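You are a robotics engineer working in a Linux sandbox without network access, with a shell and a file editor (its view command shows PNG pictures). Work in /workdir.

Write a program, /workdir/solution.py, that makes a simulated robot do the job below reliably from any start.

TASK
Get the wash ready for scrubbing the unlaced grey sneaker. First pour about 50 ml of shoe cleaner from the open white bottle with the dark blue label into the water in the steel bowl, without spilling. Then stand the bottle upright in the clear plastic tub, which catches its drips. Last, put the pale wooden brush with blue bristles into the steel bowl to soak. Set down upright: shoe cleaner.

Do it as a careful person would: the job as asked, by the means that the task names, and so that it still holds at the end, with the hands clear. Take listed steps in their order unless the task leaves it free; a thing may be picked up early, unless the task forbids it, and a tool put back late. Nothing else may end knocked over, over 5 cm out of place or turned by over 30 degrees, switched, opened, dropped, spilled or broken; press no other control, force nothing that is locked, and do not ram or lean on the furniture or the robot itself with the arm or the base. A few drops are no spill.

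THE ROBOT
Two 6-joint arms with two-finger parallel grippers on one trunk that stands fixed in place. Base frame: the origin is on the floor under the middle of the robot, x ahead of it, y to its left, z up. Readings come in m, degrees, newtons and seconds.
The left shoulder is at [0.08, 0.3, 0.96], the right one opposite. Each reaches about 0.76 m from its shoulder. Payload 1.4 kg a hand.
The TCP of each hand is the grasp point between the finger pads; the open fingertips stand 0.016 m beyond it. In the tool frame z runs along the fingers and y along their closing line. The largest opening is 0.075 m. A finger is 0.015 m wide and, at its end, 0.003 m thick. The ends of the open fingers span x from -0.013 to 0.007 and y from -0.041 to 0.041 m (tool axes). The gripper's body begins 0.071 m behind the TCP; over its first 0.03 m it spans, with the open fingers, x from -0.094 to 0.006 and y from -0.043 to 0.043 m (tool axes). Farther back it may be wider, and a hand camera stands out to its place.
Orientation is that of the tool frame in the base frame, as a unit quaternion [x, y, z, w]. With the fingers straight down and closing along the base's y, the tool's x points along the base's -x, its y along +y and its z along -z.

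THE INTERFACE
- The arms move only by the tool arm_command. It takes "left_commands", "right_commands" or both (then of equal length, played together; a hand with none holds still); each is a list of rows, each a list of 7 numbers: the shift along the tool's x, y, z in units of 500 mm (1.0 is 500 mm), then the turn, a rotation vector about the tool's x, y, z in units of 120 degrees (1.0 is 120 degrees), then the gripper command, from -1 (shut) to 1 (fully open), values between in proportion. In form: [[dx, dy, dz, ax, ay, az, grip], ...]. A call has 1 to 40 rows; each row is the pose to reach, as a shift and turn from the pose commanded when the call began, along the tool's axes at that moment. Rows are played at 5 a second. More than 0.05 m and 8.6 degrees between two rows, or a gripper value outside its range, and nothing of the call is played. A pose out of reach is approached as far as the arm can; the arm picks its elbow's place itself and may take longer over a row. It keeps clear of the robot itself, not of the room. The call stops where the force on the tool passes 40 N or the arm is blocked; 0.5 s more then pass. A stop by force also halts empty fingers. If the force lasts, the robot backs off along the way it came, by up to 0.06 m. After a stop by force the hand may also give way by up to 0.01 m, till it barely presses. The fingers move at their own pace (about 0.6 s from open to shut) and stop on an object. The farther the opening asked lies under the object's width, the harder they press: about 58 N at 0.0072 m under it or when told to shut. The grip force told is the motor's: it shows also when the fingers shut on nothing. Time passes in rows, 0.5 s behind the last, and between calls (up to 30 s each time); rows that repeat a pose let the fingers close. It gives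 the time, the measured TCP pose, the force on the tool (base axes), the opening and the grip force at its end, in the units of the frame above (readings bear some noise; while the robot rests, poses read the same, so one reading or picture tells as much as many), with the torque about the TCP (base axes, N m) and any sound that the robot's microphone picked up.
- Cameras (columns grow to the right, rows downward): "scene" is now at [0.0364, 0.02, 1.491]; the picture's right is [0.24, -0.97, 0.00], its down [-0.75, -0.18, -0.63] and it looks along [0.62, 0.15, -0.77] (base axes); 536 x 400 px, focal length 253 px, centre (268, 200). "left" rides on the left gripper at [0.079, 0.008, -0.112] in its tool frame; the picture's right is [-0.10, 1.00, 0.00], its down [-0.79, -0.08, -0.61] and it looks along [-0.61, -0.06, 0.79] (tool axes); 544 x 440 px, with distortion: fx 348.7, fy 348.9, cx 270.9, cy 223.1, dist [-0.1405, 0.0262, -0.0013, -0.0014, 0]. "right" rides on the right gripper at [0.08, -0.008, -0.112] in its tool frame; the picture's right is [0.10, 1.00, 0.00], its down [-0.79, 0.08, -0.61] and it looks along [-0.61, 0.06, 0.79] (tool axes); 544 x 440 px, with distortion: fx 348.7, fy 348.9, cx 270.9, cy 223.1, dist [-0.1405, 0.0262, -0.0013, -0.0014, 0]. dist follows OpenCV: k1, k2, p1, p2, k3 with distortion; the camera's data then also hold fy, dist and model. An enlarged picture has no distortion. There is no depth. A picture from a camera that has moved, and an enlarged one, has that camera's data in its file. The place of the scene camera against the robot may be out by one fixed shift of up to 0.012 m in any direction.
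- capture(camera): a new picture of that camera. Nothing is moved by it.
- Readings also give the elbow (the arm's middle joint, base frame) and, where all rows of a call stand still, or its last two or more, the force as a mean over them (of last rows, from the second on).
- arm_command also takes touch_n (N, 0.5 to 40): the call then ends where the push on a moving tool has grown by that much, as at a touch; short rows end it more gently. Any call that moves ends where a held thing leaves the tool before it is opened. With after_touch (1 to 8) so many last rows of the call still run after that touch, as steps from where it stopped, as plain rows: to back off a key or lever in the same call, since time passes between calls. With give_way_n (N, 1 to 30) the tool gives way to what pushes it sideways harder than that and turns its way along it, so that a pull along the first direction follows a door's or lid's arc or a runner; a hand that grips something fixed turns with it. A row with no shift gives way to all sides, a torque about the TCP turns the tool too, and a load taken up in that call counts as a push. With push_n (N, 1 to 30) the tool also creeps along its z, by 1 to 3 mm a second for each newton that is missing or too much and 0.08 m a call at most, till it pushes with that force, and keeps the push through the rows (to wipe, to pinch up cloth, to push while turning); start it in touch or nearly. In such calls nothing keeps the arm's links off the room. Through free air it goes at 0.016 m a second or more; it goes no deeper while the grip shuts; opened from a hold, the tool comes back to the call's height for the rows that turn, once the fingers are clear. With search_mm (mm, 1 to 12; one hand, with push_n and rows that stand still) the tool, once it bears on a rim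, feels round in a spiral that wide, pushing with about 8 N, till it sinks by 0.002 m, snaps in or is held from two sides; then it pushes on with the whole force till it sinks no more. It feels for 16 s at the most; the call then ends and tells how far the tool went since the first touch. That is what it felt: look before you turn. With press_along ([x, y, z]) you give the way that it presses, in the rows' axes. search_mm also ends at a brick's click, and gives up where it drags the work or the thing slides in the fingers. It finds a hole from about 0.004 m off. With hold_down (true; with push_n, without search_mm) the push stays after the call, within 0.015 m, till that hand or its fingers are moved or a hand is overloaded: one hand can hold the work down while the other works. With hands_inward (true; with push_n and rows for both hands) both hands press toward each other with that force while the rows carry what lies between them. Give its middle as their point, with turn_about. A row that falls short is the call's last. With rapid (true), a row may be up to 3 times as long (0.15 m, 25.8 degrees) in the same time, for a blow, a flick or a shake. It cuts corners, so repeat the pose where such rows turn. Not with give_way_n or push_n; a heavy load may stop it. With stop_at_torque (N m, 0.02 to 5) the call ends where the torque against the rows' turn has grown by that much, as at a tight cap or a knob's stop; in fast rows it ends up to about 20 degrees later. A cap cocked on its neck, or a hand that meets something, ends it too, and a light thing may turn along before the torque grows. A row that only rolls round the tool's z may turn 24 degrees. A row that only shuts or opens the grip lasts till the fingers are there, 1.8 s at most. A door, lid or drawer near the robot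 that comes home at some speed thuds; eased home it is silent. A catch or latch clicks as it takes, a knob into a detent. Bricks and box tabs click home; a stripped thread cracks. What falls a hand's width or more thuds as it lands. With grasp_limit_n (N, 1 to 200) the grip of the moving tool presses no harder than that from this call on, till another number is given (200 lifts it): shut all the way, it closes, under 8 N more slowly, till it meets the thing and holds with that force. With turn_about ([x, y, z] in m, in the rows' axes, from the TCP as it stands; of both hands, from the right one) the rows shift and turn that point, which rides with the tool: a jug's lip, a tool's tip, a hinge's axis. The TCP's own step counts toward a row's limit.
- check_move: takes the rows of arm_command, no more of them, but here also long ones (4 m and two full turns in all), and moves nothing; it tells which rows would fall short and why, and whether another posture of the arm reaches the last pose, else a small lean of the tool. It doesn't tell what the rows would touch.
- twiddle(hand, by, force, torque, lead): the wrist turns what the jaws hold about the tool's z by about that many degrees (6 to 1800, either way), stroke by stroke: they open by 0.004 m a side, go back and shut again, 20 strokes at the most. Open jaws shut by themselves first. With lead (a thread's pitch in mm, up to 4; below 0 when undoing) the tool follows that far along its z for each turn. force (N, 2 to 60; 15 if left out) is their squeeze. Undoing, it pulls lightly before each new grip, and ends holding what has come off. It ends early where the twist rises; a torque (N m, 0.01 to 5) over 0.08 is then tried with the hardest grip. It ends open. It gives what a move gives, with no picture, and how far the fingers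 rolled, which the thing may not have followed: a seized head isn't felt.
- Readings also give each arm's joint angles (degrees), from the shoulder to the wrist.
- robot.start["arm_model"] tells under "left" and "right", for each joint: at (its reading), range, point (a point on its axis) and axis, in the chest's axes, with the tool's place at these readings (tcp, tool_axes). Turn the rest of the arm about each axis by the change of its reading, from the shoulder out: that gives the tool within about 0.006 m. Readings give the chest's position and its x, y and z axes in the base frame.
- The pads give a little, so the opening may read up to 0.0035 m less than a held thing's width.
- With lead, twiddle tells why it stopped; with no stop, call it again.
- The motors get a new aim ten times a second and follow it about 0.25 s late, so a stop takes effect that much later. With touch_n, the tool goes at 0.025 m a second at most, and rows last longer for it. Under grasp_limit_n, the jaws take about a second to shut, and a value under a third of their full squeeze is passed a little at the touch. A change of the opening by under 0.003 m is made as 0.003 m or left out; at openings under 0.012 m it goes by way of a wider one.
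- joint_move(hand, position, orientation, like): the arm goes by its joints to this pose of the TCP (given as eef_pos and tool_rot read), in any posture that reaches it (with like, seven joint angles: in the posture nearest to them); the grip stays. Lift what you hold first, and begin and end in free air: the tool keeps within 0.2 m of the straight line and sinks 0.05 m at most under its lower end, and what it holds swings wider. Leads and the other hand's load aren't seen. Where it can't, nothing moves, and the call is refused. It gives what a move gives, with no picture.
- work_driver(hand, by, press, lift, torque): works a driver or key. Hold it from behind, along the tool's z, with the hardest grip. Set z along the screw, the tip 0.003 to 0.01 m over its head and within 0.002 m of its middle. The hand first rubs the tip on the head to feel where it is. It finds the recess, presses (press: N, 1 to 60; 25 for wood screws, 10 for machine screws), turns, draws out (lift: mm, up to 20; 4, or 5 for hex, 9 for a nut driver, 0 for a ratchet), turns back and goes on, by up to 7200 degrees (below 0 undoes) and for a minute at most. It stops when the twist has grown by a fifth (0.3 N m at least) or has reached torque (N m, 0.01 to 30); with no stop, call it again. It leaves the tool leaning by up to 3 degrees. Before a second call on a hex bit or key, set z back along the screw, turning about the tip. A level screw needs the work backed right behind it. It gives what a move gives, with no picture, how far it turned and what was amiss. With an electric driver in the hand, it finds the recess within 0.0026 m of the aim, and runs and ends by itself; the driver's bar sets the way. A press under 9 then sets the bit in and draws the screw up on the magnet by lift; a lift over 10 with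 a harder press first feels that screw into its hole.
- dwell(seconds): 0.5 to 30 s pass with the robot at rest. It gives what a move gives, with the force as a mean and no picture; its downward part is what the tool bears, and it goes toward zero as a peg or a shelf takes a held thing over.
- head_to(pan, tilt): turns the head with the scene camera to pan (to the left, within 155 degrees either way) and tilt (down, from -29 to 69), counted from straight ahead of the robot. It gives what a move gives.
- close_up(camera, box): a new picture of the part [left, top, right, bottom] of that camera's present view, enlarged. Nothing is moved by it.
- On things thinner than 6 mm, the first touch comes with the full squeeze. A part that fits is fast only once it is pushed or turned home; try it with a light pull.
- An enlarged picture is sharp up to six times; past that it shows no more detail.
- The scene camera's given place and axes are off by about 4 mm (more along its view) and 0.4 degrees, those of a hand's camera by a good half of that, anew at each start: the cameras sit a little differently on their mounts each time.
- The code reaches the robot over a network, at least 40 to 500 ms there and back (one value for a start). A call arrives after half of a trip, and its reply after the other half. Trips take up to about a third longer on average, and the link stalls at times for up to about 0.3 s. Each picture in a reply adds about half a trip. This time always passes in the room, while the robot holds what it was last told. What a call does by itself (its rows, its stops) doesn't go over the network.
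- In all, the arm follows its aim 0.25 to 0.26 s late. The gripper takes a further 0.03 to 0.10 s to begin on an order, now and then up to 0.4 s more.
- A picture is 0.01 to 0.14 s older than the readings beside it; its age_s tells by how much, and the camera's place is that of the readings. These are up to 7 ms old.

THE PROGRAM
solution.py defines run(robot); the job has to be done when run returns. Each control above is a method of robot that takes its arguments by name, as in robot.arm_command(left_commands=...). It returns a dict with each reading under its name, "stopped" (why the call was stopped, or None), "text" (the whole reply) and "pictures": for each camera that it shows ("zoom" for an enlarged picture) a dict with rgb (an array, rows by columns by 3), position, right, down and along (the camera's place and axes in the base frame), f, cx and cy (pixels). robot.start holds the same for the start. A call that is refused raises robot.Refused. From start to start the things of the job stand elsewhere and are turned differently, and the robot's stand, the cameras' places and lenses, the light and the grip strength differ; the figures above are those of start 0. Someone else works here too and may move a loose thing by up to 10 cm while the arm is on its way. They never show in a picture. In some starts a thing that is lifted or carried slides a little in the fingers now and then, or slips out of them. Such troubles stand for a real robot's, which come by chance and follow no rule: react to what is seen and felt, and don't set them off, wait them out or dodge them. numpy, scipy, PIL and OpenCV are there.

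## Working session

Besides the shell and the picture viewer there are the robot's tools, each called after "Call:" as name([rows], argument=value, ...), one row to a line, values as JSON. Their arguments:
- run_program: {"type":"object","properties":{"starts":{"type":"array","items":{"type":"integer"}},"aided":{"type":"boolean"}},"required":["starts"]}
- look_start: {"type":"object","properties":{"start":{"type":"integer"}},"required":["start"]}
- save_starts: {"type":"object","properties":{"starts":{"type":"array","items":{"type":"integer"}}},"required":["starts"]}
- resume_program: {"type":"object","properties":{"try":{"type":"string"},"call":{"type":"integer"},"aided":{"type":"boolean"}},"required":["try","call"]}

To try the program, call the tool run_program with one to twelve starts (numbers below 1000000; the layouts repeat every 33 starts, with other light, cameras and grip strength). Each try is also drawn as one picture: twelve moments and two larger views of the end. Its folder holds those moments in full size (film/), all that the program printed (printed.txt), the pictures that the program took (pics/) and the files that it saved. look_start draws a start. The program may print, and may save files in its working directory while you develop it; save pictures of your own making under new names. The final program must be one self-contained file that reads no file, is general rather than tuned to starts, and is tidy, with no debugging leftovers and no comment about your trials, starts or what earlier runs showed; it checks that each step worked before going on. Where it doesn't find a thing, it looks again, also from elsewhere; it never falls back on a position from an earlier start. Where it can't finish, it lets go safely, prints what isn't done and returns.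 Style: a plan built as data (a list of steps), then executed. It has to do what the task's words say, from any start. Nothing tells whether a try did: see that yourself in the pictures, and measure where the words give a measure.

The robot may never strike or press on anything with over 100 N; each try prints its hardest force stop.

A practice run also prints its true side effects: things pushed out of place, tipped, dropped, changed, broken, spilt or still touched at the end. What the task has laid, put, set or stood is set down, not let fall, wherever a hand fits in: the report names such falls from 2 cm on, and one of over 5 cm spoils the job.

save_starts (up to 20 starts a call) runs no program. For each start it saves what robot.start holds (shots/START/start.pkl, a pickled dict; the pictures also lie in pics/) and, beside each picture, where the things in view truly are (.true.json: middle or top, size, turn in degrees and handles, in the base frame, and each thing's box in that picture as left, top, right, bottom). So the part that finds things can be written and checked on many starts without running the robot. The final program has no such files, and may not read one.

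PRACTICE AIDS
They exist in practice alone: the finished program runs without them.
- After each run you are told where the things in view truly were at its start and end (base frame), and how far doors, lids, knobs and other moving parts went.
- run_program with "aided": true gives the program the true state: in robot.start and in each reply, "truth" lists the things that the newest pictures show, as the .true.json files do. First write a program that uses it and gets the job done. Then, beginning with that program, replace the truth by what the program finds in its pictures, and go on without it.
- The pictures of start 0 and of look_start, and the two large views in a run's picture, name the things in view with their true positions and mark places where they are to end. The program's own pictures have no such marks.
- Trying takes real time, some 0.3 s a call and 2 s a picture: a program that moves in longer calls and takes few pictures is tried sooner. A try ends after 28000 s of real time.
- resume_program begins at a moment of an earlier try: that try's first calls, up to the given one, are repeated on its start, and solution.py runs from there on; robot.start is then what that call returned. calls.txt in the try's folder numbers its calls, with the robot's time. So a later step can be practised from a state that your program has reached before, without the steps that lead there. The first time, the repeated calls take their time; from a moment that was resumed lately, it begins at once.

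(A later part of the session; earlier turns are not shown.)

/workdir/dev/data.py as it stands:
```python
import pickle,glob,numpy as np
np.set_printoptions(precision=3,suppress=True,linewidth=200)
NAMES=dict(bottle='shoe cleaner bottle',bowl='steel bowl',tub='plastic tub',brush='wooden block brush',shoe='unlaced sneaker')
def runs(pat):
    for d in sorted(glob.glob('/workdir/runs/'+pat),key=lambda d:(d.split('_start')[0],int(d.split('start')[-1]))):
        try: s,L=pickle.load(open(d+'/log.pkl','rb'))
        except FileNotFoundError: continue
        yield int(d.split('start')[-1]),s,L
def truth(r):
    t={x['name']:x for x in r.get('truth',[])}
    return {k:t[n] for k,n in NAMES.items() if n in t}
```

```bash
cd /workdir && cat src/c_arm.py src/d_eyes.py
```

```text
# ---------------------------------------------------------------- the arms

JOINTS = [0, 1, 3, 4, 5, 6]
SHOULDER, ELBOW, ROLL = np.eye(6)[[1, 2, 5]]
ROLL_AXIS = np.array([-0.044, 0.0, 0.0])
MOTOR_GIVE = 1.0 / np.array([80.0, 80.0, 80.0, 10.0, 10.0, 10.0])    # rad per N m
LINK_GIVE = np.array([0.002, 0.002, 0.002, 0.008, 0.008, 0.008])     # rad per N m
FRICTION = np.radians([0.2, 0.75, 0.55, 0.6, 0.15, 0.15])            # half dead band
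OFFSET_DOUBT = np.r_[np.radians([1.0, 1.5, 1.0, 1.3, 1.6, 2.2]), 0.008, 0.008, 0.004]
OFFSET_DRIFT = np.r_[np.radians([0.12, 0.15, 0.15, 0.3, 0.3, 0.3]), 0.0005, 0.0005, 0.0005]
STRAIGHTEST_ELBOW = np.radians(24.0)
WIDEST = 0.075

# The hand as balls (x, y, z, radius) in tool axes; a finger's y counts from its pad.
FINGER = np.array([[0.0, 0.002, 0.008, 0.009], [-0.006, 0.003, -0.008, 0.012], [-0.01, 0.006, -0.027, 0.016],
                   [0.0, 0.011, -0.052, 0.015], [-0.028, 0.011, -0.05, 0.015], [-0.054, 0.011, -0.058, 0.014],
                   [-0.078, 0.011, -0.064, 0.014]])
PALM = np.array([[x, y, -0.088, 0.021] for x, y in product((-0.012, -0.044, -0.076), (-0.027, 0.0, 0.027))]
                + [[-0.044, 0.0, -0.115, 0.04], [-0.044, 0.0, -0.15, 0.038]])
CAMERA = np.array([[0.02, 0.0, -0.115, 0.01], [0.038, 0.0, -0.117, 0.01], [0.056, 0.0, -0.119, 0.01],
                   [0.088, 0.0, -0.122, 0.022]])

Hold = namedtuple("Hold", "thing foot rot width")    # a thing's pose in tool axes, and the fingers' opening


class Link:
    """The robot's controls, with the newest readings kept."""

    def __init__(self, robot):
        self.robot = robot
        self.readings = robot.start

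    def call(self, control, **arguments):
        try:
            reply = getattr(self.robot, control)(**arguments)
        except self.robot.Refused as refusal:
            raise Trouble(f"{control} was refused: {refusal}") from refusal
        if "time" in reply:
            self.readings = reply
        return reply


class Arm:
    """One soft arm.

    Three sets of joint angles are told apart: those commanded, those the motors read
    (behind the command by friction and load), and those of the links (off the readings by
    flex and by offsets that the hand's camera measures). Poses given and returned are the links'.
    """

    def __init__(self, link, side):
        self.link, self.side = link, side
        start = link.robot.start
        model, chest = start["arm_model"][side], np.array(start["chest position"])
        self.home = np.radians(model["at"])[JOINTS]
        self.limits = np.radians(model["range"])[JOINTS] + np.radians([3.0, -3.0])
        self.limits[2, 0] = STRAIGHTEST_ELBOW
        self.pivots = np.array(model["point"])[JOINTS] + chest
        self.axes = unit(np.array(model["axis"])[JOINTS])
        self.home_tcp = np.array(model["tcp"]) + chest
        self.home_rot = Rotation.from_matrix(np.array(model["tool_axes"]).T).as_matrix()
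        self.base = at_height(self.pivots[0], 0.0)
        self.command, self.grip, self.hold = self.home.copy(), 1.0, None
        self.adrift = self.among_things = False
        self.offsets = np.zeros(9)    # of each joint, then of the base against the scene camera
        self.offset_doubt = np.diag(OFFSET_DOUBT ** 2)
        self.lag = np.r_[0.0, FRICTION, np.zeros(6)]    # load in N, each joint's friction, each joint's bias
        self.lag_doubt = np.diag(np.r_[0.0, 0.25 * FRICTION, 0.5 * FRICTION] ** 2)

    # readings

    def read(self, name):
        return self.link.readings[f"{self.side}_{name}"]

    @property
    def motors(self):
        return np.radians(self.read("joint angles"))[JOINTS]

    @property
    def joints(self):
        return self.motors + self.offsets[:6] + LINK_GIVE * self.lag[0] * self.levers(self.motors)

    @property
    def pose(self):
        return self.chain(self.joints)[:2]

    @property
    def gripping(self):
        return self.hold is not None and self.read("width") > self.hold.width - 0.012

    # shape

    def chain(self, joints):
        """TCP, tool axes, joint points and joint axes at these angles."""
        rot, shift = np.eye(3), self.offsets[6:]
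        pivots, axes = np.empty((6, 3)), np.empty((6, 3))
        for i in range(6):
            pivots[i], axes[i] = rot @ self.pivots[i] + shift, rot @ self.axes[i]
            rot = rot @ turn(self.axes[i] * (joints[i] - self.home[i]))
            shift = pivots[i] - rot @ self.pivots[i]
        return rot @ self.home_tcp + shift, rot @ self.home_rot, pivots, axes

    def solve(self, tcp, rot, joints=None):
        """Link angles for a pose, near the given ones; None if out of reach."""
        joints, worst = self.home if joints is None else joints, np.inf
        for count in range(30):
            now, now_rot, pivots, axes = self.chain(joints)
            miss = np.r_[tcp - now, 0.3 * cv2.Rodrigues(rot @ now_rot.T)[0].ravel()]
            if np.linalg.norm(miss) < 1e-4:
                return joints
            if count > 6 and np.linalg.norm(miss) > 0.97 * worst:
                break
            worst = np.linalg.norm(miss)
            jacobian = np.vstack([np.cross(axes, now - pivots).T, 0.3 * axes.T])
            step = jacobian.T @ np.linalg.solve(jacobian @ jacobian.T + 1e-6 * np.eye(6), miss)
            joints = np.clip(joints + step * min(1.0, 0.5 / np.abs(step).max()), *self.limits.T)
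        return None

    def bearing(self, point):
        """Azimuth of a point from this arm's base."""
        return azimuth(point - self.base)

    def balls(self, joints, opening=WIDEST, camera=True):
        """The hand and forearm as balls in the base frame."""
        tcp, rot, pivots, _ = self.chain(joints)
        finger = FINGER + [0.0, opening / 2, 0.0, 0.0]
        hand = np.vstack([finger, finger * [1, -1, 1, 1], PALM] + [CAMERA] * camera)
        links = np.vstack([np.linspace(pivots[2], pivots[3], 6), pivots[4]])
        return np.vstack([placed_balls(hand, tcp, rot), np.c_[links, np.full(7, 0.05)]])

    def held_pose(self, joints, hold=None):
        """Foot and axes of a held thing."""
        hold, (tcp, rot) = hold or self.hold, self.chain(joints)[:2]
        return tcp + rot @ hold.foot, rot @ hold.rot

    def clearance(self, path, things, hold=None, opening=WIDEST):
        """The least gap along a path between the arm, with what it holds, and the things or the table."""
        balls = np.vstack([self.balls(joints, hold.width if hold else opening) for joints in path])
        gap = (balls[:, 2] - balls[:, 3]).min() - TABLE
        if hold:
            balls = np.vstack([balls] + [placed_balls(hold.thing.balls, *self.held_pose(j, hold)) for j in path])
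        return min([gap] + [(thing.distance(balls[:, :3]) - balls[:, 3]).min() for thing in things])

    def path_through(self, poses, joints=None, step=0.015):
        """Link angles along straight lines through poses, from the first of them; None if out of reach."""
        path = [self.solve(*poses[0], joints)]
        for (begin, begin_rot), (end, end_rot) in zip(poses, poses[1:]):
            spin = turn_between(begin_rot, end_rot)
            for part in eased(int(1.3 * max(np.linalg.norm(end - begin), 0.25 * np.linalg.norm(spin)) / step) + 2):
                if path[-1] is None:
                    return None
                path.append(self.solve(begin + (end - begin) * part, turn(spin * part) @ begin_rot, path[-1]))
        return None if path[-1] is None else path

    # the motors' lag

    def levers(self, joints):
        """Torque on each joint of one newton of load."""
        if self.hold is None:
            return np.zeros(6)
        tcp, rot, pivots, axes = self.chain(joints)
        centre = tcp + rot @ (self.hold.foot + self.hold.rot @ self.hold.thing.centre)
        return (np.cross(centre - pivots, -UP) * axes).sum(1)

    def expect_load(self, weight, doubt=0.0):
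        self.lag[0] = weight
        self.lag_doubt[0, :] = self.lag_doubt[:, 0] = 0.0
        self.lag_doubt[0, 0] = doubt ** 2

    def lag_terms(self, motors, ways):
        return np.c_[MOTOR_GIVE * self.levers(motors), -np.diag(ways), np.eye(6)]

    def resting(self, motors):
        """The command that bears the load at these angles and strains against nothing else."""
        return motors - self.lag_terms(motors, np.zeros(6)) @ self.lag

    def learn_lag(self, terms, seen):
        """Kalman update of the lag from the joints that have just moved."""
        moved = np.diag(terms[:, 1:7]) != 0
        terms, seen = terms[moved], seen[moved]
        self.lag_doubt[7:, 7:] += np.diag((0.15 * FRICTION) ** 2)
        noise = np.diag((0.12 * FRICTION[moved] + 0.001) ** 2)
        gain = self.lag_doubt @ terms.T @ np.linalg.inv(terms @ self.lag_doubt @ terms.T + noise)
        self.lag += gain @ (seen - terms @ self.lag)
        self.lag_doubt -= gain @ terms @ self.lag_doubt

    # moving

    def send(self, commands):
        """Play commanded joint angles as rows."""
        steps, last = [], self.command
        for command in commands:
            (a, rot_a), (b, rot_b) = self.chain(last)[:2], self.chain(command)[:2]
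            parts = 1 + int(max(np.linalg.norm(b - a) / 0.046, np.linalg.norm(turn_between(rot_a, rot_b)) / 0.14))
            steps += [last + (command - last) * (k + 1) / parts for k in range(parts)]
            last = command
        for chunk in np.array_split(np.array(steps), (len(steps) + 39) // 40):
            origin, frame = self.chain(self.command)[:2]
            rows = []
            for command in chunk:
                tcp, rot = self.chain(command)[:2]
                rows.append([*map(float, frame.T @ (tcp - origin) / 0.5),
                             *map(float, frame.T @ turn_between(frame, rot) / np.radians(120.0)), self.grip])
            stopped = self.link.call("arm_command", **{f"{self.side}_commands": rows})["stopped"]
            self.command = chunk[-1]
            if stopped:
                self.command, self.adrift = self.motors, True
                raise Trouble(f"the {self.side} arm was stopped: {stopped}")

    def follow(self, path, free=True):
        """Go through link angles, leading each motor by its expected lag.

        The last row drops the lead for friction, so that the joints rest without strain.
        Only a move through free air teaches anything about the lag.
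        """
        commands, ways, turning = [], np.zeros(6), self.motors
        for joints in path:
            motors = joints - self.offsets[:6] - LINK_GIVE * self.lag[0] * self.levers(joints)
            going = np.abs(motors - turning) > 0.001
            ways = np.where(going, np.sign(motors - turning), ways)
            turning = np.where(going, motors, turning)
            terms = self.lag_terms(motors, ways)
            commands.append(motors - terms @ self.lag)
        self.send(commands + [commands[-1]] * 2 + [self.resting(motors)])
        if free:
            self.learn_lag(terms, self.motors - commands[-1])

    def reaching(self, *poses, step=0.015):
        """Link angles from here along straight lines through poses."""
        joints = np.clip(self.joints, *self.limits.T)
        path = self.path_through([self.chain(joints)[:2], *poses], joints, step)
        if path is None:
            raise Trouble(f"the {self.side} arm cannot reach there")
        return path[1:]

    def move(self, *poses, speed=0.12, free=True):
        self.follow(self.reaching(*poses, step=speed / 5.0), free)

    def settle(self, tcp, rot, within, speed=0.06):
        """Go to a pose, and correct while the hand has come to rest too far from it."""
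        for _ in range(3):
            if np.linalg.norm(self.pose[0] - tcp) > within:
                self.move((tcp, rot), speed=speed)

    def travel(self, goal, things):
        """Swing the empty hand to link angles, raising the shoulder as far as the things in between need."""
        start = self.joints
        parts = eased(int(np.abs(goal - start).max() / 0.075) + 4)
        paths = [[start + (goal - start) * part - SHOULDER * lift * np.sin(np.pi * part) for part in parts]
                 for lift in np.radians([0.0, 6.0, 12.0, 20.0, 30.0])]
        self.follow(max(paths, key=lambda path: min(self.clearance(path, things), 0.05)))

    def resume(self):
        """After a stop the commanded pose is unknown; an absolute move on the spot fixes it."""
        self.command, self.adrift = np.clip(self.resting(self.motors), *self.limits.T), False
        tcp, rot = self.chain(self.command)[:2]
        self.link.call("joint_move", hand=self.side, position=list(map(float, tcp - self.offsets[6:])),
                       orientation=list(map(float, Rotation.from_matrix(rot).as_quat())), like=self.read("joint angles"))

    def set_opening(self, opening):
        self.grip = float(2.0 * opening / WIDEST - 1.0)
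        self.send([self.command] * 5)

    def unload(self, tcp, rot):
        """Head for a pose while ceasing to bear the load, which so sinks onto what is under it."""
        motors = self.reaching((tcp, rot))[-1] - self.offsets[:6]
        self.expect_load(0.0)
        self.send([*np.linspace(self.command, self.resting(motors), 9)[1:], self.resting(motors)])


# ---------------------------------------------------------------- seeing

WORK_AREA, WORK_SPAN = np.array([0.57, -0.02, TABLE + 0.05]), 0.74


class Eyes:
    """Keeps the places of the things, and the arms' offsets, in step with the cameras."""

    def __init__(self, link, arms, things):
        self.link, self.arms, self.things = link, arms, things
        self.view, self.raised = None, 0.0
        self.bare = np.zeros(GRID.shape[:2], bool)

    @property
    def standing(self):
        """The things that have been found and are in no hand."""
        held = [arm.hold.thing for arm in self.arms if arm.hold]
        return [thing for thing in self.things if thing.foot is not None and thing not in held]

    def screens(self, thing, looking=None):
        """Balls for all that may hide a thing."""
        balls = [arm.balls(arm.joints, arm.read("width"), arm is not looking) for arm in self.arms]
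        balls += [placed_balls(arm.hold.thing.balls, *arm.held_pose(arm.joints))
                  for arm in self.arms if arm.hold and arm.hold.thing is not thing]
        balls += [placed_balls(other.balls, other.foot, yawed(other.yaw)) for other in self.standing if other is not thing]
        return np.vstack(balls)

    # the scene camera

    def face(self, pan):
        self.link.call("head_to", pan=pan, tilt=50.0)
        self.view = Picture(self.link.call("capture", camera="scene")["pictures"]["scene"], np.zeros(3))

    def zoom(self, centre, span):
        """An enlarged picture, span metres high, round a point."""
        centre, size = centre - self.raised * UP, np.array(self.view.shades.shape[1::-1], float)
        half = size / 2 * min(1.0, self.view.focal[1] * span / ((centre - self.view.eye) @ self.view.axes[2]) / size[1])
        middle = np.clip(self.view.project(centre), half, size - half)
        reply = self.link.call("close_up", camera="scene", box=list(map(float, [*(middle - half), *(middle + half)])))
        return Picture(reply["pictures"]["zoom"], self.raised * UP)

    def close_look(self, thing, foot):
        return self.zoom(foot + thing.height / 2 * UP, thing.span)

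    def calibrate(self, ruler):
        """Correct the scene camera's height from how large a thing of known size looks."""
        for foot, yaw in ruler.candidates(self.zoom(WORK_AREA, WORK_SPAN)):
            found = ruler.fit(self.close_look(ruler, foot), foot, yaw, self.screens(ruler), height_doubt=0.02)
            if found:
                self.raised += TABLE - found[0][2]
                return

    def locate(self, thing, picture):
        """Search a picture for a thing, and measure the likely places in close-ups."""
        for foot, yaw in thing.candidates(picture):
            close = self.close_look(thing, foot)
            found = thing.fit(close, foot, yaw, self.screens(thing))
            if found and thing.genuine(close, *found):
                thing.foot, thing.yaw = at_height(found[0], TABLE), found[1]
                return True
        return False

    def survey(self, things):
        """Look whether things are still where they were, and find those that are not; returns the latter.

        A thing that should show but does not is left without a place.
        """
        wide, changed = self.zoom(WORK_AREA, WORK_SPAN), []
        pale, blue, light = from_above(wide, 0.0)
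        self.bare |= (np.abs(pale) < 0.13) & (np.abs(blue) < 0.15) & (np.abs(light) < 0.6) & wide.shows(wide.project(GRID))
        for thing in things:
            foot, yaw, screens = thing.foot, thing.yaw, self.screens(thing)
            found = foot is not None and thing.fit(wide, foot, yaw, screens, search=16)
            if found and apart(found[0], foot) < 0.007 and abs(found[1] - yaw) < 6.0:
                continue
            if not self.locate(thing, wide) and foot is not None and thing.edges(wide.eye, foot, yawed(yaw), screens)[2] > 0.6:
                thing.foot = None
            if foot is None or thing.foot is None or apart(thing.foot, foot) > 0.007:
                changed.append(thing)
        return changed

    def water(self, bowl):
        """Millilitres in the bowl, or None if they cannot be read where the bowl should be."""
        picture, screens = self.zoom(bowl.foot + 0.06 * UP, 0.21), self.screens(bowl)
        found = bowl.fit(picture, bowl.foot, 0.0, screens, height_doubt=0.02)
        return bowl.water(picture, found[0], screens) if found and apart(found[0], bowl.foot) < 0.015 else None

    def watch(self, arm):
        """Correct the arm's offsets from where the thing in its hand is seen, if it is."""
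        joints, thing = arm.joints, arm.hold.thing
        foot, rot = arm.held_pose(joints)
        picture = self.close_look(thing, foot)
        edges, mixes, shown = thing.edges(picture.eye, foot, rot, self.screens(thing))

        def placed(x):
            new_foot, new_rot = arm.held_pose(joints + x[:6])
            return edges @ rot @ new_rot.T + new_foot + x[6:]

        if shown > 0.3:
            doubt = arm.offset_doubt + np.diag((0.3 * OFFSET_DOUBT) ** 2)
            fit = fit_edges(picture, placed, mixes, doubt, 30, (12, 8, 5, 3, 3))
            if fit.fits.mean() > 0.5:
                arm.offsets, arm.offset_doubt = arm.offsets + fit.x, fit.doubt

    # the hands' cameras

    def through_hand(self, arm):
        tcp, rot = arm.pose
        rot = rot @ Rotation.from_quat(arm.read("tool_rot")).as_matrix().T
        return Picture(self.link.call("capture", camera=arm.side)["pictures"][arm.side], tcp - rot @ arm.read("eef_pos"), rot)

    def sight(self, arm, target):
        """Correct the arm's offsets and the target's place from its camera; False if the target is not there."""
        picture, things, joints, (seen_from, seen_rot) = self.through_hand(arm), self.standing, arm.joints, arm.pose
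        parts = [thing.edges(picture.eye, thing.foot, yawed(thing.yaw), self.screens(thing, arm)) for thing in things]
        edges, mixes = np.vstack([part[0] for part in parts]), np.vstack([part[1] for part in parts])
        owner = np.repeat(np.arange(len(things)), [len(part[0]) for part in parts])
        points, swing = edges + np.array([thing.foot for thing in things])[owner, None], np.cross(UP, edges)
        own = owner == things.index(target)

        def placed(x):
            tcp, rot = arm.chain(joints + x[:6])[:2]
            slack = x[9:].reshape(-1, 4)[owner, None]
            return (points + slack[..., :3] + slack[..., 3:] * swing - tcp - x[6:9]) @ rot @ seen_rot.T + seen_from

        for drift in (OFFSET_DRIFT, 0.6 * OFFSET_DOUBT):
            doubt = np.diag(np.r_[drift, [0.002, 0.002, 0.001, 0.015] * len(things)] ** 2)
            doubt[:9, :9] += arm.offset_doubt
            x, known, seen, fits = fit_edges(picture, placed, mixes, doubt, 60, (16, 12, 8, 5, 3, 3), restarts=7)
            if fits[own].sum() >= max(20, 0.4 * seen[own].sum()) and x @ np.linalg.solve(doubt, x) < 35.0:
                break
        else:
            return False
        arm.offsets, arm.offset_doubt = arm.offsets + x[:9], known[:9, :9]
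        slack = x[9:].reshape(-1, 4)[things.index(target)]
        target.foot, target.yaw = target.foot + slack[:3], target.yaw + np.degrees(slack[3])
        return True

    def sight_held(self, arm):
        """Measure how a held thing lies between the pads: as it did, or else slid and pivoted."""
        picture, hold, (tcp, rot) = self.through_hand(arm), arm.hold, arm.pose
        foot, held_rot = arm.held_pose(arm.joints)
        edges, mixes, _ = hold.thing.edges(picture.eye, foot, held_rot, self.screens(hold.thing, arm))
        points = (edges + foot - tcp) @ rot

        def placed(x):
            return (points @ turn(x[3:]).T + x[:3]) @ rot.T + tcp

        still = fit_edges(picture, placed, mixes, np.diag([0.002, 0.001, 0.002, 0.01, 0.012, 0.01]) ** 2, 10, (8, 5, 3, 3))
        slid = fit_edges(picture, placed, mixes, np.diag([0.008, 0.002, 0.005, 0.02, 0.1, 0.02]) ** 2,
                         60, (16, 12, 8, 5, 3, 3), restarts=7)
        x, _, seen, fits = slid if slid.fits.sum() > 1.3 * still.fits.sum() else still
        if fits.sum() > max(15, 0.4 * seen.sum()):
            arm.hold = hold._replace(foot=turn(x[3:]) @ hold.foot + x[:3], rot=turn(x[3:]) @ hold.rot)
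```

```bash
cd /workdir && cat src/e_plan.py
```

```text
# ---------------------------------------------------------------- choosing poses

Grasp = namedtuple("Grasp", "arm point rot width")    # point: the TCP from the thing's foot, in base axes
ROOMY, TIGHT = 0.02, 0.004                            # gaps to other things: ample, and the least allowed
FIRST_ROLL, LAST_ROLL = 45.0, 112.0                   # degrees of wrist roll between which the pour takes place


def choose(options, gap_of, least=TIGHT):
    """Of (cost, option) pairs the one with most room for its cost, or None; costs count as lost gap."""
    best, best_score = None, -np.inf
    for cost, option in sorted(options, key=lambda pair: pair[0]):
        if ROOMY - cost <= best_score:
            break
        gap = gap_of(option)
        if gap >= least and min(gap, ROOMY) - cost > best_score:
            best, best_score = option, min(gap, ROOMY) - cost
    return best


def gap_along(arm, poses, things, hold=None, opening=WIDEST):
    """The least gap on straight lines through poses; minus infinity if they are out of reach."""
    path = arm.path_through(poses, step=0.04)
    return -np.inf if path is None else arm.clearance(path, things, hold, opening)


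def raised(arm, pose, by, spare=0.0):
    """A pose higher up, drawn in toward the arm's base as far as is needed for so much bend to spare at the elbow."""
    def drawn_in(distance):
        return pose[0] + by * UP - distance * heading(arm.bearing(pose[0])), pose[1]

    def reached(distance):
        joints = arm.solve(*drawn_in(distance))
        return joints is not None and joints @ ELBOW > STRAIGHTEST_ELBOW + np.radians(spare)

    short, enough = 0.0, 0.0 if reached(0.0) else 0.1
    while enough - short > 0.001:
        middle = (short + enough) / 2
        short, enough = (short, middle) if reached(middle) else (middle, enough)
    return drawn_in(enough)


def lifted(arm, pose, by):
    """A pose higher up, and not at full stretch, where the arm follows poorly."""
    return raised(arm, pose, by, spare=3.0)


def way_out(arm, pose):
    """From a grasp, the poses that take the open fingers off the thing and then well clear of it."""
    near, far = ((pose[0] - back * pose[1][:, 2], pose[1]) for back in (0.07, 0.12))
    return [lifted(arm, near, 0.0), lifted(arm, far, 0.05)]


def grasp_pose(grasp, thing):
    """The pose of a grasp, or as near to it as the arm reaches."""
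    return raised(grasp.arm, (thing.foot + grasp.point, grasp.rot), 0.0)


def hold_at(pose, thing, width):
    """How a thing lies in a hand that shuts on it at this pose: as it stands, but centred between the pads."""
    tcp, rot = pose
    yaw = azimuth(np.cross(rot[:, 1], UP))
    if len(thing.yaws) > 1:
        yaw += (thing.yaw - yaw + 90.0) % 180.0 - 90.0
    aside = (at_height(thing.foot, tcp[2]) - tcp) @ rot[:, 1]
    return Hold(thing, (thing.foot - tcp) @ rot - [0.0, aside, 0.0], rot.T @ yawed(yaw), width)


def grasp_gap(grasp, thing, others, shortfall=0.0):
    """Room for the open hand to come in to a grasp, less what it falls short by, which is limited."""
    if not shortfall and grasp.arm.solve(thing.foot + grasp.point, grasp.rot) is None:
        return -np.inf
    pose = grasp_pose(grasp, thing)
    if apart(pose[0], thing.foot + grasp.point) > shortfall + 0.002:
        return -np.inf
    return gap_along(grasp.arm, [pose, *way_out(grasp.arm, pose)], others)


def standing_pose(arm, hold, foot, swing):
    """The hand's pose that has a held thing upright at a place, the fingers swung from the arm's bearing."""
    rot = yawed(arm.bearing(foot) + swing) @ hold.rot.T
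    return foot - rot @ hold.foot, rot


def set_down_poses(arm, hold, foot, others, over):
    """Poses so high over a place and on it, for standing a held thing there and backing away; or None."""
    def gap(pose):
        if arm.solve(pose[0] + over * UP, pose[1]) is None:
            return -np.inf
        return min(gap_along(arm, [pose, raised(arm, pose, over)], others, hold),
                   gap_along(arm, [pose, *way_out(arm, pose)], others))

    swings = (0, -10, 10, -20, 20, -35, 35)
    pose = choose([(2e-4 * abs(swing), standing_pose(arm, hold, foot, swing)) for swing in swings], gap)
    return pose and [raised(arm, pose, over), pose]


def body_grasp(arm, bottle, others):
    """A side grasp for pouring, low enough in pitch for the stream to miss the fingers; or None."""
    grips = [(22.0, 0.108, 0.0), (17.0, 0.114, 0.003), (12.0, 0.12, 0.007)]
    options = [(cost + 2e-4 * abs(swing), Grasp(arm, height * UP, tool_axes(arm.bearing(bottle.foot) + swing, pitch), 0.061))
               for (pitch, height, cost), swing in product(grips, (0, -10, 10, -20, 20, -30, 30))]
    return choose(options, lambda grasp: grasp_gap(grasp, bottle, others))


def neck_grasp(arms, bottle, others):
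    """A grasp of the neck, which reaches farther and keeps the hand above the other things; or None."""
    options = []
    for arm, pitch, swing in product(arms, (28, 20, 14, 11, 8, 4, 0, -5, -10), (0, -15, 15)):
        rot = tool_axes(arm.bearing(bottle.foot) + swing, pitch)
        grasp = Grasp(arm, 0.177 * UP + 0.004 * at_height(rot[:, 2], 0.0), rot, 0.026)
        short = apart(grasp_pose(grasp, bottle)[0], bottle.foot + grasp.point)
        options.append((2e-4 * (28 - pitch + abs(swing)) + 1.2 * short, grasp))
    return choose(options, lambda grasp: grasp_gap(grasp, bottle, others, shortfall=0.016))


def brush_grasp(arms, brush, others, bowl=None):
    """A grasp across the brush's block; given a bowl, one from which that hand can lay it in. Or None."""
    def gap(grasp):
        room = grasp_gap(grasp, brush, others)
        if bowl is None or room < TIGHT:
            return room
        poses = soaking_poses(grasp.arm, hold_at(grasp_pose(grasp, brush), brush, grasp.width), bowl, others)
        return min(room, gap_along(grasp.arm, poses, others)) if poses else -np.inf

    options = []
    for arm, end, pitch, lean, skew in product(arms, (0, 180), range(90, 30, -10), (0, -10, 10, -20, 20), (0, -12, 12)):
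        rot = tool_axes(brush.yaw + end + skew, pitch, lean)
        cost = 5e-5 * abs(pitch - 70) + 3e-4 * abs(lean) + 4e-4 * abs(skew) + 0.025 * apart(arm.base, (bowl or brush).foot)
        options.append((cost, Grasp(arm, (brush.height - 0.008) * UP, rot, brush.width)))
    return choose(options, gap)


def carrying_poses(arm, goal, others):
    """The way for a held thing to a pose, no higher than the things in between need; or None."""
    now = raised(arm, arm.pose, 0.0)
    above_goal = now[0][2] - goal[0][2]
    options = [(0.08 * by, [now, lifted(arm, now, by), raised(arm, goal, max(0.0, above_goal + by)), goal])
               for by in (0.0, 0.02, 0.04, 0.065, 0.09)]
    return choose(options, lambda poses: gap_along(arm, poses, others, arm.hold), least=-0.01)


def free_places(bare, thing, others):
    """Places on bare table with room for a thing."""
    room = cv2.distanceTransform(cv2.medianBlur(np.uint8(bare), 3), cv2.DIST_L2, 5) * CELL
    reach = (np.linalg.norm(thing.balls[:, :2], axis=1) + thing.balls[:, 3]).max()
    places = GRID[::5, ::5][room[::5, ::5] > reach + 0.008]
    for other in others:
        places = places[other.distance(places + 0.7 * other.height * UP) > reach + 0.03]
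    return places


def rolled(pose, degrees):
    """A pose after rolling the wrist alone, to the left."""
    rot = pose[1] @ yawed(-degrees)
    return pose[0] + pose[1] @ ROLL_AXIS - rot @ ROLL_AXIS, rot


def pouring_poses(arm, hold, bowl, others):
    """The way from upright beside the bowl to where rolling the wrist alone pours into it; or None."""
    def gap(poses):
        rolls = np.linspace(0.0, LAST_ROLL - FIRST_ROLL, 4)[1:]
        return gap_along(arm, poses + [rolled(poses[-1], roll) for roll in rolls], others, hold)

    mouth = hold.foot + hold.thing.height * hold.rot[:, 2]
    options = []
    for swing, short, higher in product((0, -10, 10, -20, 20), (0.0, 0.015, 0.03), (0.0, 0.01, 0.022)):
        towards = arm.bearing(bowl.foot) + swing
        rot, left = tool_axes(towards, 0.0, -90.0), heading(towards + 90.0)
        aim = bowl.foot + (0.175 + higher) * UP - 0.018 * left - short * heading(towards)
        leaning = rolled((aim - rot @ mouth, rot), FIRST_ROLL - 90.0)
        upright = lifted(arm, standing_pose(arm, hold, at_height(aim - 0.11 * left, TABLE), 0.0), 0.11)
        options.append((2e-4 * abs(swing) + 0.3 * short + 0.6 * higher, [upright, lifted(arm, leaning, 0.025), leaning]))
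    return choose(options, gap)


def soaking_poses(arm, hold, bowl, others):
    """Poses over the bowl and in it, with the held brush just afloat and as level as the reach allows; or None."""
    def gap(pose):
        return -np.inf if arm.solve(*pose) is None else gap_along(arm, [pose, raised(arm, pose, 0.1)], others)

    bearing, options = arm.bearing(bowl.foot), []
    for steeper, short, swing in product((0, 10, -10, 20, -20), (0.0, 0.008), (0, -25, 25)):
        lie = yawed(bearing + swing) @ turn([0.0, np.radians(steeper), 0.0])
        foot = bowl.foot + (bowl.level + 0.008) * UP - short * heading(bearing) - hold.thing.height / 2 * lie[:, 2]
        rot = lie @ hold.rot.T
        options.append((1e-4 * abs(swing) + 3e-4 * abs(steeper) + 0.4 * short, (foot - rot @ hold.foot, rot)))
    pose = choose(options, gap)
    return pose and [raised(arm, pose, 0.1), pose]
```

```bash
cd /workdir && cat src/f_job.py; cat dev/log.py dev/nopour.py dev/r7.py dev/r8.py build.sh
```

```text
# ---------------------------------------------------------------- the job

Step = namedtuple("Step", "goal action arguments back")    # back: how many steps to go back after trouble
MOST_TROUBLES = 12
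MILLILITRES_PER_DEGREE, DOSE_GROWTH = 12.0, 0.42           # of the bottle near level; log of a dose per degree


class Job:
    def __init__(self, robot):
        self.link = Link(robot)
        self.left, self.right = self.arms = Arm(self.link, "left"), Arm(self.link, "right")
        self.bottle, self.bowl, self.tub, self.brush = self.things = Bottle(), Bowl(), Tub(), Brush()
        self.eyes = Eyes(self.link, self.arms, self.things)
        self.shifting = self.soaking = False
        self.water_before, self.poured = None, 0.0

    def plan(self):
        return [
            Step("find the things", self.look_round, (), 0),
            Step("measure the right arm against them", self.measure, (self.right,), 0),
            Step("measure the left arm against them", self.measure, (self.left,), 0),
            Step("bring the bottle within reach", self.shift,
                 (self.bottle, self.pouring_grasp, self.neck_grasp, self.right, 0.68), 0),
            Step("take the bottle", self.take, (self.bottle, self.pouring_grasp), 1),
            Step("pour 50 ml of cleaner into the bowl", self.pour, (50.0,), 2),
            Step("stand the bottle in the tub", self.stand_in_tub, (), 3),
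            Step("bring the brush within reach", self.shift,
                 (self.brush, self.soaking_grasp, self.any_brush_grasp, self.left, 0.48), 0),
            Step("take the brush", self.take, (self.brush, self.soaking_grasp), 1),
            Step("put the brush into the bowl", self.soak, (), 2),
        ]

    # helpers

    def others(self, *apart_from):
        return [thing for thing in self.eyes.standing if thing not in apart_from]

    def carrier(self, thing):
        return next((arm for arm in self.arms if arm.hold and arm.hold.thing is thing), None)

    def pouring_grasp(self, bottle):
        return body_grasp(self.right, bottle, self.others(self.bottle))

    def neck_grasp(self, bottle):
        return neck_grasp(self.arms, bottle, self.others(self.bottle))

    def soaking_grasp(self, brush):
        return brush_grasp(self.arms, brush, self.others(self.brush), self.bowl)

    def any_brush_grasp(self, brush):
        return brush_grasp(self.arms, brush, self.others(self.brush))

    def expect_unmoved(self):
        for thing in self.eyes.survey(self.others()):
            raise Trouble(f"the {thing.name} has been moved")

    def expect_sighted(self, arm, thing):
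        if not self.eyes.sight(arm, thing):
            raise Trouble(f"the {thing.name} is not where it was")

    def expect_held(self, arm):
        if not arm.gripping:
            raise Trouble(f"the {arm.hold.thing.name} has slipped from the fingers")

    def park(self, arm):
        """Take an empty hand out from among the things and out of the scene camera's view of them."""
        side = np.sign(arm.base[1])
        goal = arm.solve(arm.base + 0.275 * heading(23.0 * side) + 0.97 * UP, tool_axes(23.0 * side, 88.0))
        if np.abs(goal - arm.joints).max() > 0.1:
            if arm.among_things:
                arm.among_things = False
                arm.move(*way_out(arm, arm.pose), speed=0.08)
            arm.travel(goal, self.others())
        if arm.grip < 1.0:
            arm.set_opening(WIDEST)

    def overlook(self, arm, towards):
        """Hold an empty hand where its camera shows the table in a direction."""
        reach = min(apart(towards, arm.base) - 0.16, 0.56)
        bearing = arm.bearing(towards)
        arm.travel(arm.solve(arm.base + reach * heading(bearing) + (TABLE + 0.22) * UP, tool_axes(bearing, 55.0)), self.others())

    def carry(self, arm, goal):
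        poses = carrying_poses(arm, goal, self.others())
        if poses is None:
            raise Trouble(f"there is no way for the {arm.hold.thing.name}")
        arm.move(*poses[1:])
        self.expect_held(arm)

    def bring(self, arm, target, choose_poses):
        """Carry a held thing to the first of some poses at a target, look again there, and choose them anew."""
        def measured_poses():
            self.eyes.sight_held(arm)
            self.eyes.watch(arm)
            poses = choose_poses(arm, arm.hold, target, self.others())
            if poses is None:
                raise Trouble(f"the hand cannot reach the {target.name}")
            return poses

        self.carry(arm, measured_poses()[0])
        self.expect_unmoved()
        return measured_poses()

    def set_down(self, arm, over, pose):
        """Lower a held thing, let it take its own weight, let go, and back away."""
        thing = arm.hold.thing
        arm.settle(*over, within=0.003)
        arm.move(pose, speed=0.05, free=False)
        if arm.pose[0][2] > pose[0][2] + 0.02:
            arm.move(over, speed=0.05, free=False)
            raise Trouble(f"something is in the way of the {thing.name}")
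        arm.unload(*raised(arm, pose, -0.004))
        self.leave(arm)
        arm.set_opening(WIDEST)
        self.park(arm)

    def leave(self, arm):
        """Note that a held thing is now under the hand."""
        foot, rot = arm.held_pose(arm.joints)
        arm.hold.thing.foot, arm.hold.thing.yaw = at_height(foot, TABLE), azimuth(rot[:, 0])
        arm.hold, arm.among_things = None, True
        arm.expect_load(0.0)

    # steps

    def look_round(self):
        """Find every thing that is in no hand; what is missing is looked for again from elsewhere."""
        def loose():
            return [thing for thing in self.things if not self.carrier(thing) and not (thing is self.brush and self.soaking)]

        def missing():
            return [thing for thing in loose() if thing.foot is None]

        for arm in self.arms:
            if not arm.hold:
                self.park(arm)
        if self.eyes.view is None:
            self.eyes.face(3.0)
            self.eyes.calibrate(self.bowl)
        self.eyes.survey(loose())
        if self.poured and self.brush in loose() and self.bowl.foot is not None:
            if self.brush.foot is None or apart(self.brush.foot, self.bowl.foot) < self.bowl.radius:
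                self.soaking = self.brush.floats_in(self.bowl, self.eyes.close_look(self.bowl, self.bowl.foot))
        for arm, aside in product(self.arms, (0.0, -0.2, 0.2)):
            if missing() and not arm.hold:
                self.overlook(arm, WORK_AREA + [0.1, aside, 0.0])
                picture = self.eyes.through_hand(arm)
                self.park(arm)
                for thing in missing():
                    self.eyes.locate(thing, picture)
        for thing in missing():
            raise Trouble(f"the {thing.name} is not to be seen")

    def measure(self, arm):
        self.overlook(arm, self.bottle.foot)
        self.expect_sighted(arm, self.bottle)
        self.park(arm)

    def shift(self, thing, working_grasp, first_grasp, worker, reach):
        """If no grasp fit for the work reaches a thing, first move it to a free place nearer the working arm."""
        if not self.carrier(thing):
            self.shifting = working_grasp(thing) is None
        if not self.shifting:
            return
        self.take(thing, first_grasp)
        arm, moved = self.carrier(thing), type(thing)()
        places = free_places(self.eyes.bare, thing, self.others())
        for place in sorted(places, key=lambda place: apart(place, thing.foot) + 3.0 * max(0.0, apart(place, worker.base) - reach))[:80]:
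            poses = set_down_poses(arm, arm.hold, place, self.others(), over=0.025)
            if poses:
                moved.foot, moved.yaw = place, azimuth(poses[1][1] @ arm.hold.rot[:, 0])
                if working_grasp(moved):
                    break
        else:
            raise Trouble(f"there is no free place for the {thing.name}")
        self.carry(arm, poses[0])
        self.set_down(arm, *poses)
        self.shifting = False
        self.look_round()

    def take(self, thing, choose_grasp):
        """Come in to a grasp in stages, looking at each, then shut the fingers and lift a little."""
        if self.carrier(thing):
            return
        grasp = choose_grasp(thing)
        if grasp is None:
            raise Trouble(f"no grasp reaches the {thing.name}")
        arm = grasp.arm
        near, far = way_out(arm, grasp_pose(grasp, thing))
        arm.travel(arm.solve(*far), self.others())
        self.expect_unmoved()
        arm.among_things = True
        arm.move(near)
        self.expect_sighted(arm, thing)
        arm.settle(*way_out(arm, grasp_pose(grasp, thing))[0], within=0.004)
        arm.move(grasp_pose(grasp, thing), speed=0.06)
        self.eyes.sight(arm, thing)
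        arm.settle(*grasp_pose(grasp, thing), within=0.004)
        if apart(arm.pose[0], thing.foot) > 0.01 or abs((arm.pose[0] - thing.foot - grasp.point)[2]) > 0.008:
            raise Trouble(f"the fingers do not get round the {thing.name}")
        arm.set_opening(0.0)
        if abs(arm.read("width") - grasp.width) > 0.008:
            raise Trouble(f"the fingers have missed the {thing.name}")
        arm.hold, arm.among_things = hold_at(arm.pose, thing, arm.read("width")), False
        arm.expect_load(thing.weight, 0.3 * thing.weight)
        arm.move(lifted(arm, arm.pose, 0.025), speed=0.06)
        self.expect_held(arm)

    def pour(self, amount):
        if self.poured > amount - 4.0:
            return
        arm = self.right
        upright, halfway, leaning = self.bring(arm, self.bowl, pouring_poses)
        arm.move(halfway, leaning)
        arm.settle(*leaning, within=0.006)
        command = arm.command
        try:
            self.dose(arm, command, amount)
        finally:
            if arm.gripping and not arm.adrift:
                arm.send(np.linspace(arm.command, command, 10)[1:])
                arm.move(halfway, upright)

    def calm_water(self, known):
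        """Millilitres in the bowl. Stirred water reads high, so a changed reading has to hold for a while."""
        level, last = self.eyes.water(self.bowl), known
        for count in range(6):
            if None not in (level, last) and abs(level - last) < 2.0:
                return level
            self.link.call("dwell", seconds=2.0)
            level, last = self.eyes.water(self.bowl), level if count else None
        raise Trouble("the water's level cannot be read")

    def dose(self, arm, leaning, amount):
        """Pour in short dips of the wrist, each as much deeper as the rise of the water calls for."""
        if self.water_before is None:
            self.water_before = self.calm_water(None)
        top, earlier = FIRST_ROLL + 10.0, self.poured
        while self.poured < amount - 3.0:
            if top > LAST_ROLL:
                raise Trouble("no more cleaner comes out")
            dip = top - FIRST_ROLL + np.array([-8, -7, -5, -3, -1, 0, 0, 0, 0, -2, -5] + [-8] * 9)
            arm.send(leaning - np.radians(dip)[:, None] * ROLL)
            self.expect_held(arm)
            dose = self.calm_water(self.water_before + self.poured) - self.water_before - self.poured
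            self.poured += dose
            print("dip", round(top, 1), round(self.poured, 1))
            wanted = np.clip(amount - self.poured, 1.0, 12.0)
            if self.poured - earlier < 2.5:
                top += 5.0 * wanted / 12.0
            else:
                top += dose / MILLILITRES_PER_DEGREE + np.clip(np.log(wanted / max(dose, 1.0)) / DOSE_GROWTH, -3.0, 2.5)

    def stand_in_tub(self):
        def tub_poses(arm, hold, tub, others):
            return set_down_poses(arm, hold, tub.foot + 0.003 * UP, [thing for thing in others if thing is not tub], over=0.06)

        self.set_down(self.right, *self.bring(self.right, self.tub, tub_poses))
        self.look_round()
        if box_distance(self.bottle.foot - self.tub.foot, self.tub.yaw, self.tub.length, self.tub.width) > -0.035:
            raise Trouble("the bottle does not stand in the tub")

    def soak(self):
        arm = self.carrier(self.brush)
        over, afloat = self.bring(arm, self.bowl, soaking_poses)
        arm.settle(*over, within=0.005)
        arm.move(afloat, speed=0.06, free=False)
        self.leave(arm)
        arm.set_opening(WIDEST)
        arm.move(over, speed=0.05)
        arm.among_things = False
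        self.look_round()
        if not self.soaking:
            raise Trouble("the brush is not in the bowl")

    # trouble

    def recover(self):
        """Free the hands of what they no longer hold, and look afresh."""
        for arm in self.arms:
            if arm.hold and not arm.gripping:
                self.leave(arm)
            if arm.adrift:
                arm.resume()
            if not arm.hold and arm.grip < 1.0:
                arm.set_opening(WIDEST)
        self.look_round()

    def let_go(self):
        """Stand whatever is still held on a free place, and take the hands away."""
        for arm in self.arms:
            if arm.gripping:
                places = sorted(free_places(self.eyes.bare, arm.hold.thing, self.others()), key=lambda place: apart(place, arm.pose[0]))
                poses = next(filter(None, (set_down_poses(arm, arm.hold, place, self.others(), 0.025) for place in places)), None)
                if poses:
                    self.carry(arm, poses[0])
                    self.set_down(arm, *poses)
            else:
                self.park(arm)


def run(robot):
    job = Job(robot)
    plan, index, troubles, shaken = job.plan(), 0, 0, False
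    while not job.soaking and troubles < MOST_TROUBLES:
        step = plan[index]
        try:
            if shaken:
                job.recover()
                index, shaken = index - step.back, False
            else:
                step.action(*step.arguments)
                index += 1
        except Trouble as trouble:
            print(f"Trouble while trying to {step.goal}: {trouble}.")
            troubles, shaken = troubles + 1, True
    if job.soaking:
        print(f"Done: about {job.poured:.0f} ml poured, the bottle is in the tub, the brush is in the bowl.")
        return
    try:
        job.let_go()
    except Trouble as trouble:
        print(f"Trouble while letting go: {trouble}.")
    print("Not done: " + "; ".join(step.goal for step in plan[index:]) + ".")

import pickle, builtins, time
np.set_printoptions(precision=4,suppress=True,linewidth=200)
LOG=[]; _T0=time.time()
_call=Link.call; _out=open('notes.txt','w')
def print(*a,**k): builtins.print(f'[{len(LOG)} {time.time()-_T0:.0f}s]',*a,**k,file=_out,flush=True)
_JOB=[]; TRUTH={}
NAMES={'shoe cleaner bottle':'bottle','steel bowl':'bowl','plastic tub':'tub','wooden block brush':'brush'}
def _state():
    if not _JOB: return None
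    j=_JOB[0]
    return dict(things={k:(None if getattr(j,k).foot is None else getattr(j,k).foot.copy(),getattr(j,k).yaw) for k in NAMES.values()},raised=j.eyes.raised,
        arms={a.side:dict(offsets=a.offsets.copy(),doubt=a.offset_doubt.copy(),lag=a.lag.copy(),command=a.command.copy(),pose=a.pose,hold=a.hold and (NAMES.get(a.hold.thing.name,'brush'),a.hold.foot,a.hold.rot,a.hold.width)) for a in j.arms})
def _logged(self,control,**k):
    st=_state()
    r=_call(self,control,**k)
    for t in r.get('truth',[]):
        n=NAMES.get(t['name'])
        if n:
            held=_JOB and _JOB[0].carrier(getattr(_JOB[0],n))
            if n in TRUTH and not held and np.linalg.norm(np.subtract(t['centre'],TRUTH[n]['centre']))>0.0025: print('TRUTH moved',n,TRUTH[n]['centre'],t['centre'],t.get('yaw'),t.get('tilt'))
            TRUTH[n]=t
    LOG.append((len(LOG)+1,control,{a:b for a,b in k.items() if 'commands' not in a},{a:b for a,b in r.items() if a!='text'},{a:b for a,b in self.readings.items() if a not in('pictures','text','truth')},st))
    if r['stopped']: print('STOP',r['stopped'])
    return r
Link.call=_logged
_init=Job.__init__
def _jinit(self,robot): _init(self,robot); _JOB.append(self)
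Job.__init__=_jinit
def _trace(cls,name,after):
    f=getattr(cls,name)
    def g(self,*a,**k):
        try: r=f(self,*a,**k)
        except Trouble as t: print(name,'raised',t); raise
        after(self,r,*a,**k); return r
    setattr(cls,name,g)
def _held(arm):
    h=arm.hold; n=NAMES.get(h.thing.name,'brush'); f,r=arm.held_pose(arm.joints); c=f+r[:,2]*h.thing.height/2
    s=f'{n} foot {(h.foot*1e3).round(1)} pitch {np.degrees(np.arctan2(-h.rot[2,2],-h.rot[0,2])):.1f} w {arm.read("width")} load {arm.lag[0]:.2f} tilt {np.degrees(np.arccos(min(1,r[2,2]))):.1f}'
    if n in TRUTH: s+=f' true tilt {TRUTH[n].get("tilt")} est-true {((c-TRUTH[n]["centre"]-_world())*1e3).round(0)}'
    return s
def _world():
    j=_JOB[0]; return at_height(j.tub.foot,0)-at_height(TRUTH['tub']['centre'],0) if 'tub' in TRUTH and j.tub.foot is not None else 0
_trace(Eyes,'sight',lambda s,r,arm,t: print('sight',r,arm.side,t.name,'offs',np.degrees(arm.offsets[:6]).round(1),(arm.offsets[6:]*1e3).round(0),'tcp-foot',((arm.pose[0]-t.foot)*1e3).round(0)))
_trace(Eyes,'sight_held',lambda s,r,arm: print('held',_held(arm)))
_trace(Eyes,'watch',lambda s,r,arm: print('watch',_held(arm)))
_trace(Arm,'unload',lambda s,r,*p: print(' unload err',((s.pose[0]-p[0])*1e3).round(0),'rot',np.degrees(turn_between(p[1],s.pose[1])).round(1),_held(s)))
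_trace(Eyes,'survey',lambda s,r,t: r and print('survey changed',[(x.name,x.foot) for x in r]))
_trace(Arm,'move',lambda s,r,*p,**k: print(' move',s.side,'err',((s.pose[0]-p[-1][0])*1e3).round(0),'rot',np.degrees(turn_between(p[-1][1],s.pose[1])).round(1),_held(s) if s.hold else ''))
_trace(Arm,'set_opening',lambda s,r,o: print(' grip',s.side,o,s.read('width'),s.read('gripper_force')))
for _n in('measure','shift','take','pour','stand_in_tub','soak'): _trace(Job,_n,lambda s,r,*a,_n=_n: print('== done',_n))
_run=run
def run(robot):
    try: _run(robot)
    finally: pickle.dump((robot.start,LOG),open('log.pkl','wb'))
def _dry(self,arm,leaning,amount):
    print('water',self.calm_water(None)); arm.send(leaning-np.radians([2,4,6,8,8,8])[:,None]*ROLL); self.poured=50.0
Job.dose=_dry
from replay import *
ims=[]
for st,s,L in runs('013*'):
    ns=[e[0] for e in L if e[1]=='close_up' and e[5]['arms']['right']['hold'] and e[5]['arms']['right']['hold'][0]=='bottle' and e[3]['pictures']['zoom']['f']<900]
    for n in (ns[0],ns[-1]):
        job,e=job_at(s,L,n); d=e[3]['pictures']['zoom']; job.eyes.close_look=lambda *a: Picture(d,job.eyes.raised*UP); a=job.right
        T=truth(e[3]); w=at_height(job.tub.foot-T['tub']['centre'],0)
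        def err(): f,r=a.held_pose(a.joints); return ((f+r[:,2]*0.094-T['bottle']['centre']-w)*1e3).round(0)
        e0=err(); SPY.clear(); job.eyes.watch(a)
        print(st,n,e0,err(),SPY and (len(SPY[-1][3].fits),SPY[-1][3].fits.mean().round(2)))
from replay import *
import sys
for st,s,L in runs(sys.argv[1]):
    e=next(e for e in L if e[5]['things']['brush'][0] is not None); T=truth(L[3][3]); T.update(truth(e[3]))
    print(st,'raised %.1f'%(1e3*e[5]['raised']),{k:((v[0]-T[k]['centre'])[:2]*1e3).round(0).tolist() for k,v in e[5]['things'].items()},'yaw',[round((e[5]['things'][k][1]-T[k]['yaw']+90)%180-90,1) for k in('tub','brush')])
#!/bin/sh
cd /workdir; cat src/[a-y]_*.py "$@" > solution.py; python3 -m py_compile solution.py
```

```bash
cd /workdir && cat dev/replay.py dev/r1.py dev/lib.py; cd dev && time python3 r7.py
```

```text
"""Rebuild a Job as it was before call n of a logged run, serving the logged reply."""
from lib import *
class Fake:
    class Refused(Exception): pass
    def __init__(s,start): s.start=start
def job_at(start,L,n):
    e=L[n-1]; st=e[5]
    job=Job(Fake(start)); job.link.readings=L[n-2][4] if n>1 else start
    for k,(f,y) in st['things'].items(): t=getattr(job,k); t.foot=f; t.yaw=y
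    job.eyes.raised=st['raised']
    for a in job.arms:
        s=st['arms'][a.side]; a.offsets=s['offsets'].copy(); a.offset_doubt=s['doubt'].copy(); a.lag=s['lag'].copy(); a.command=s['command']
        if s['hold']: a.hold=Hold(getattr(job,s['hold'][0]),*s['hold'][1:])
    def call(control,**k):
        assert control==e[1],(control,e[1]); job.link.readings=e[4]; return e[3]
    job.link.call=call
    return job,e
SPY=[]
_fit=fit_edges
def fit_edges(picture,placed,mixes,doubt,*a,**k):
    r=_fit(picture,placed,mixes,doubt,*a,**k); SPY.append((picture,placed(0*r[0]),placed(r[0]),r,doubt)); return r
import lib; lib.fit_edges=fit_edges
from replay import *
import sys
ims=[]
for spec in sys.argv[1:]:
    pat,n,what=spec.split(':')
    _,s,L=next(runs(pat)); job,e=job_at(s,L,int(n)); cam=e[2]['camera']; arm=getattr(job,cam)
    try:
        if what=='held': job.eyes.sight_held(arm)
        else: job.eyes.sight(arm,getattr(job,what))
    except Trouble as t: print(t)
    pic,e0,e1,(x,known,seen,fits),doubt=SPY[-1]
    print(spec,'seen',seen.sum(),'fits',fits.sum(),'chi',x@np.linalg.solve(doubt,x),x[:9]*1e3)
    d=e[3]['pictures'][cam]; ims+= [overlay(d,pic,e0),overlay(d,pic,e1,fits)]
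sheet(ims,2 if len(ims)<6 else 4,1 if len(ims)<6 else .7)
import sys; sys.path.insert(0,'/workdir/dev')
from data import *
import glob as _g
exec(''.join(open(f).read() for f in sorted(_g.glob('/workdir/src/[a-y]_*.py'))))
from PIL import Image
def overlay(data,pic,edges,fits=None,S=1):
    im=cv2.resize(np.array(data['rgb']),None,fx=S,fy=S,interpolation=cv2.INTER_CUBIC)
    uv=pic.project(edges[:,0])
    for j,(u,v) in enumerate(uv):
        if abs(u)<3000 and abs(v)<3000: cv2.circle(im,(int(round((u+.5)*S-.5)),int(round((v+.5)*S-.5))),1,(0,255,0) if fits is None or fits[j] else (255,0,0),-1)
    return im
def sheet(ims,cols,scale=1.0,out='/workdir/pics/a.png'):
    ims=[cv2.resize(i,None,fx=scale,fy=scale,interpolation=cv2.INTER_AREA) for i in ims]
    h=max(i.shape[0] for i in ims); w=max(i.shape[1] for i in ims); W=np.zeros((h*((len(ims)+cols-1)//cols),w*cols,3),np.uint8)
    for j,i in enumerate(ims): W[j//cols*h:j//cols*h+i.shape[0],j%cols*w:j%cols*w+i.shape[1]]=i
    Image.fromarray(W).save(out)
0 42 [ 7. -3.  1.] [ 8. -0.  8.] (46, np.float64(0.74))
0 97 [ 7. -5. -2.] [10. -3.  5.] (48, np.float64(0.6))
1 63 [-2.  2.  1.] [-1.  2.  4.] (45, np.float64(0.76))
1 118 [ 3.  3. -3.] [4. 0. 0.] (50, np.float64(0.7))
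4 58 [ 1.  2. -2.] [ 1.  3. -0.] (42, np.float64(0.76))
4 107 [-2. -2. -5.] [0. 1. 1.] (44, np.float64(0.66))
5 31 [-2. -2. -2.] [-1. -1.  2.] (43, np.float64(0.6))
5 81 [-2. -1. -4.] [ 1. -0. -0.] (48, np.float64(0.77))
6 33 [ 2. -1. -2.] [ 1.  1. -1.] (47, np.float64(0.79))
6 78 [ 3. -1.  2.] [3. 0. 2.] (50, np.float64(0.72))
7 51 [-2. -2. -3.] [-1. -0.  2.] (53, np.float64(0.85))
7 98 [-3. -2. -2.] [-1. -1.  1.] (56, np.float64(0.54))
8 34 [ 1. -2. -0.] [1. 0. 2.] (47, np.float64(0.83))
8 92 [ 2. -1. -1.] [ 2.  0. -2.] (51, np.float64(0.55))
9 35 [ 1. -3. -0.] [-0. -0.  2.] (46, np.float64(0.83))
9 88 [-0. -2. -5.] [ 3. -0.  0.] (53, np.float64(0.75))
12 46 [-1. -1. -2.] [1. 0. 3.] (48, np.float64(0.83))
12 103 [ 2.  2. -3.] [3. 0. 0.] (48, np.float64(0.69))
14 45 [2. 0. 0.] [ 1.  2. -0.] (43, np.float64(0.7))
14 94 [ 3.  0. -3.] [ 4.  1. -2.] (46, np.float64(0.67))
20 31 [-1.  1. -2.] [1. 1. 1.] (43, np.float64(0.72))
20 84 [-6. -7. -7.] [1. 0. 0.] (47, np.float64(0.87))
31 70 [3. 0. 0.] [3. 2. 1.] (52, np.float64(0.73))
31 119 [ 3. -1.  1.] [4. 2. 2.] (48, np.float64(0.6))
real	0m2.427s
user	0m2.316s
sys	0m0.264s
```

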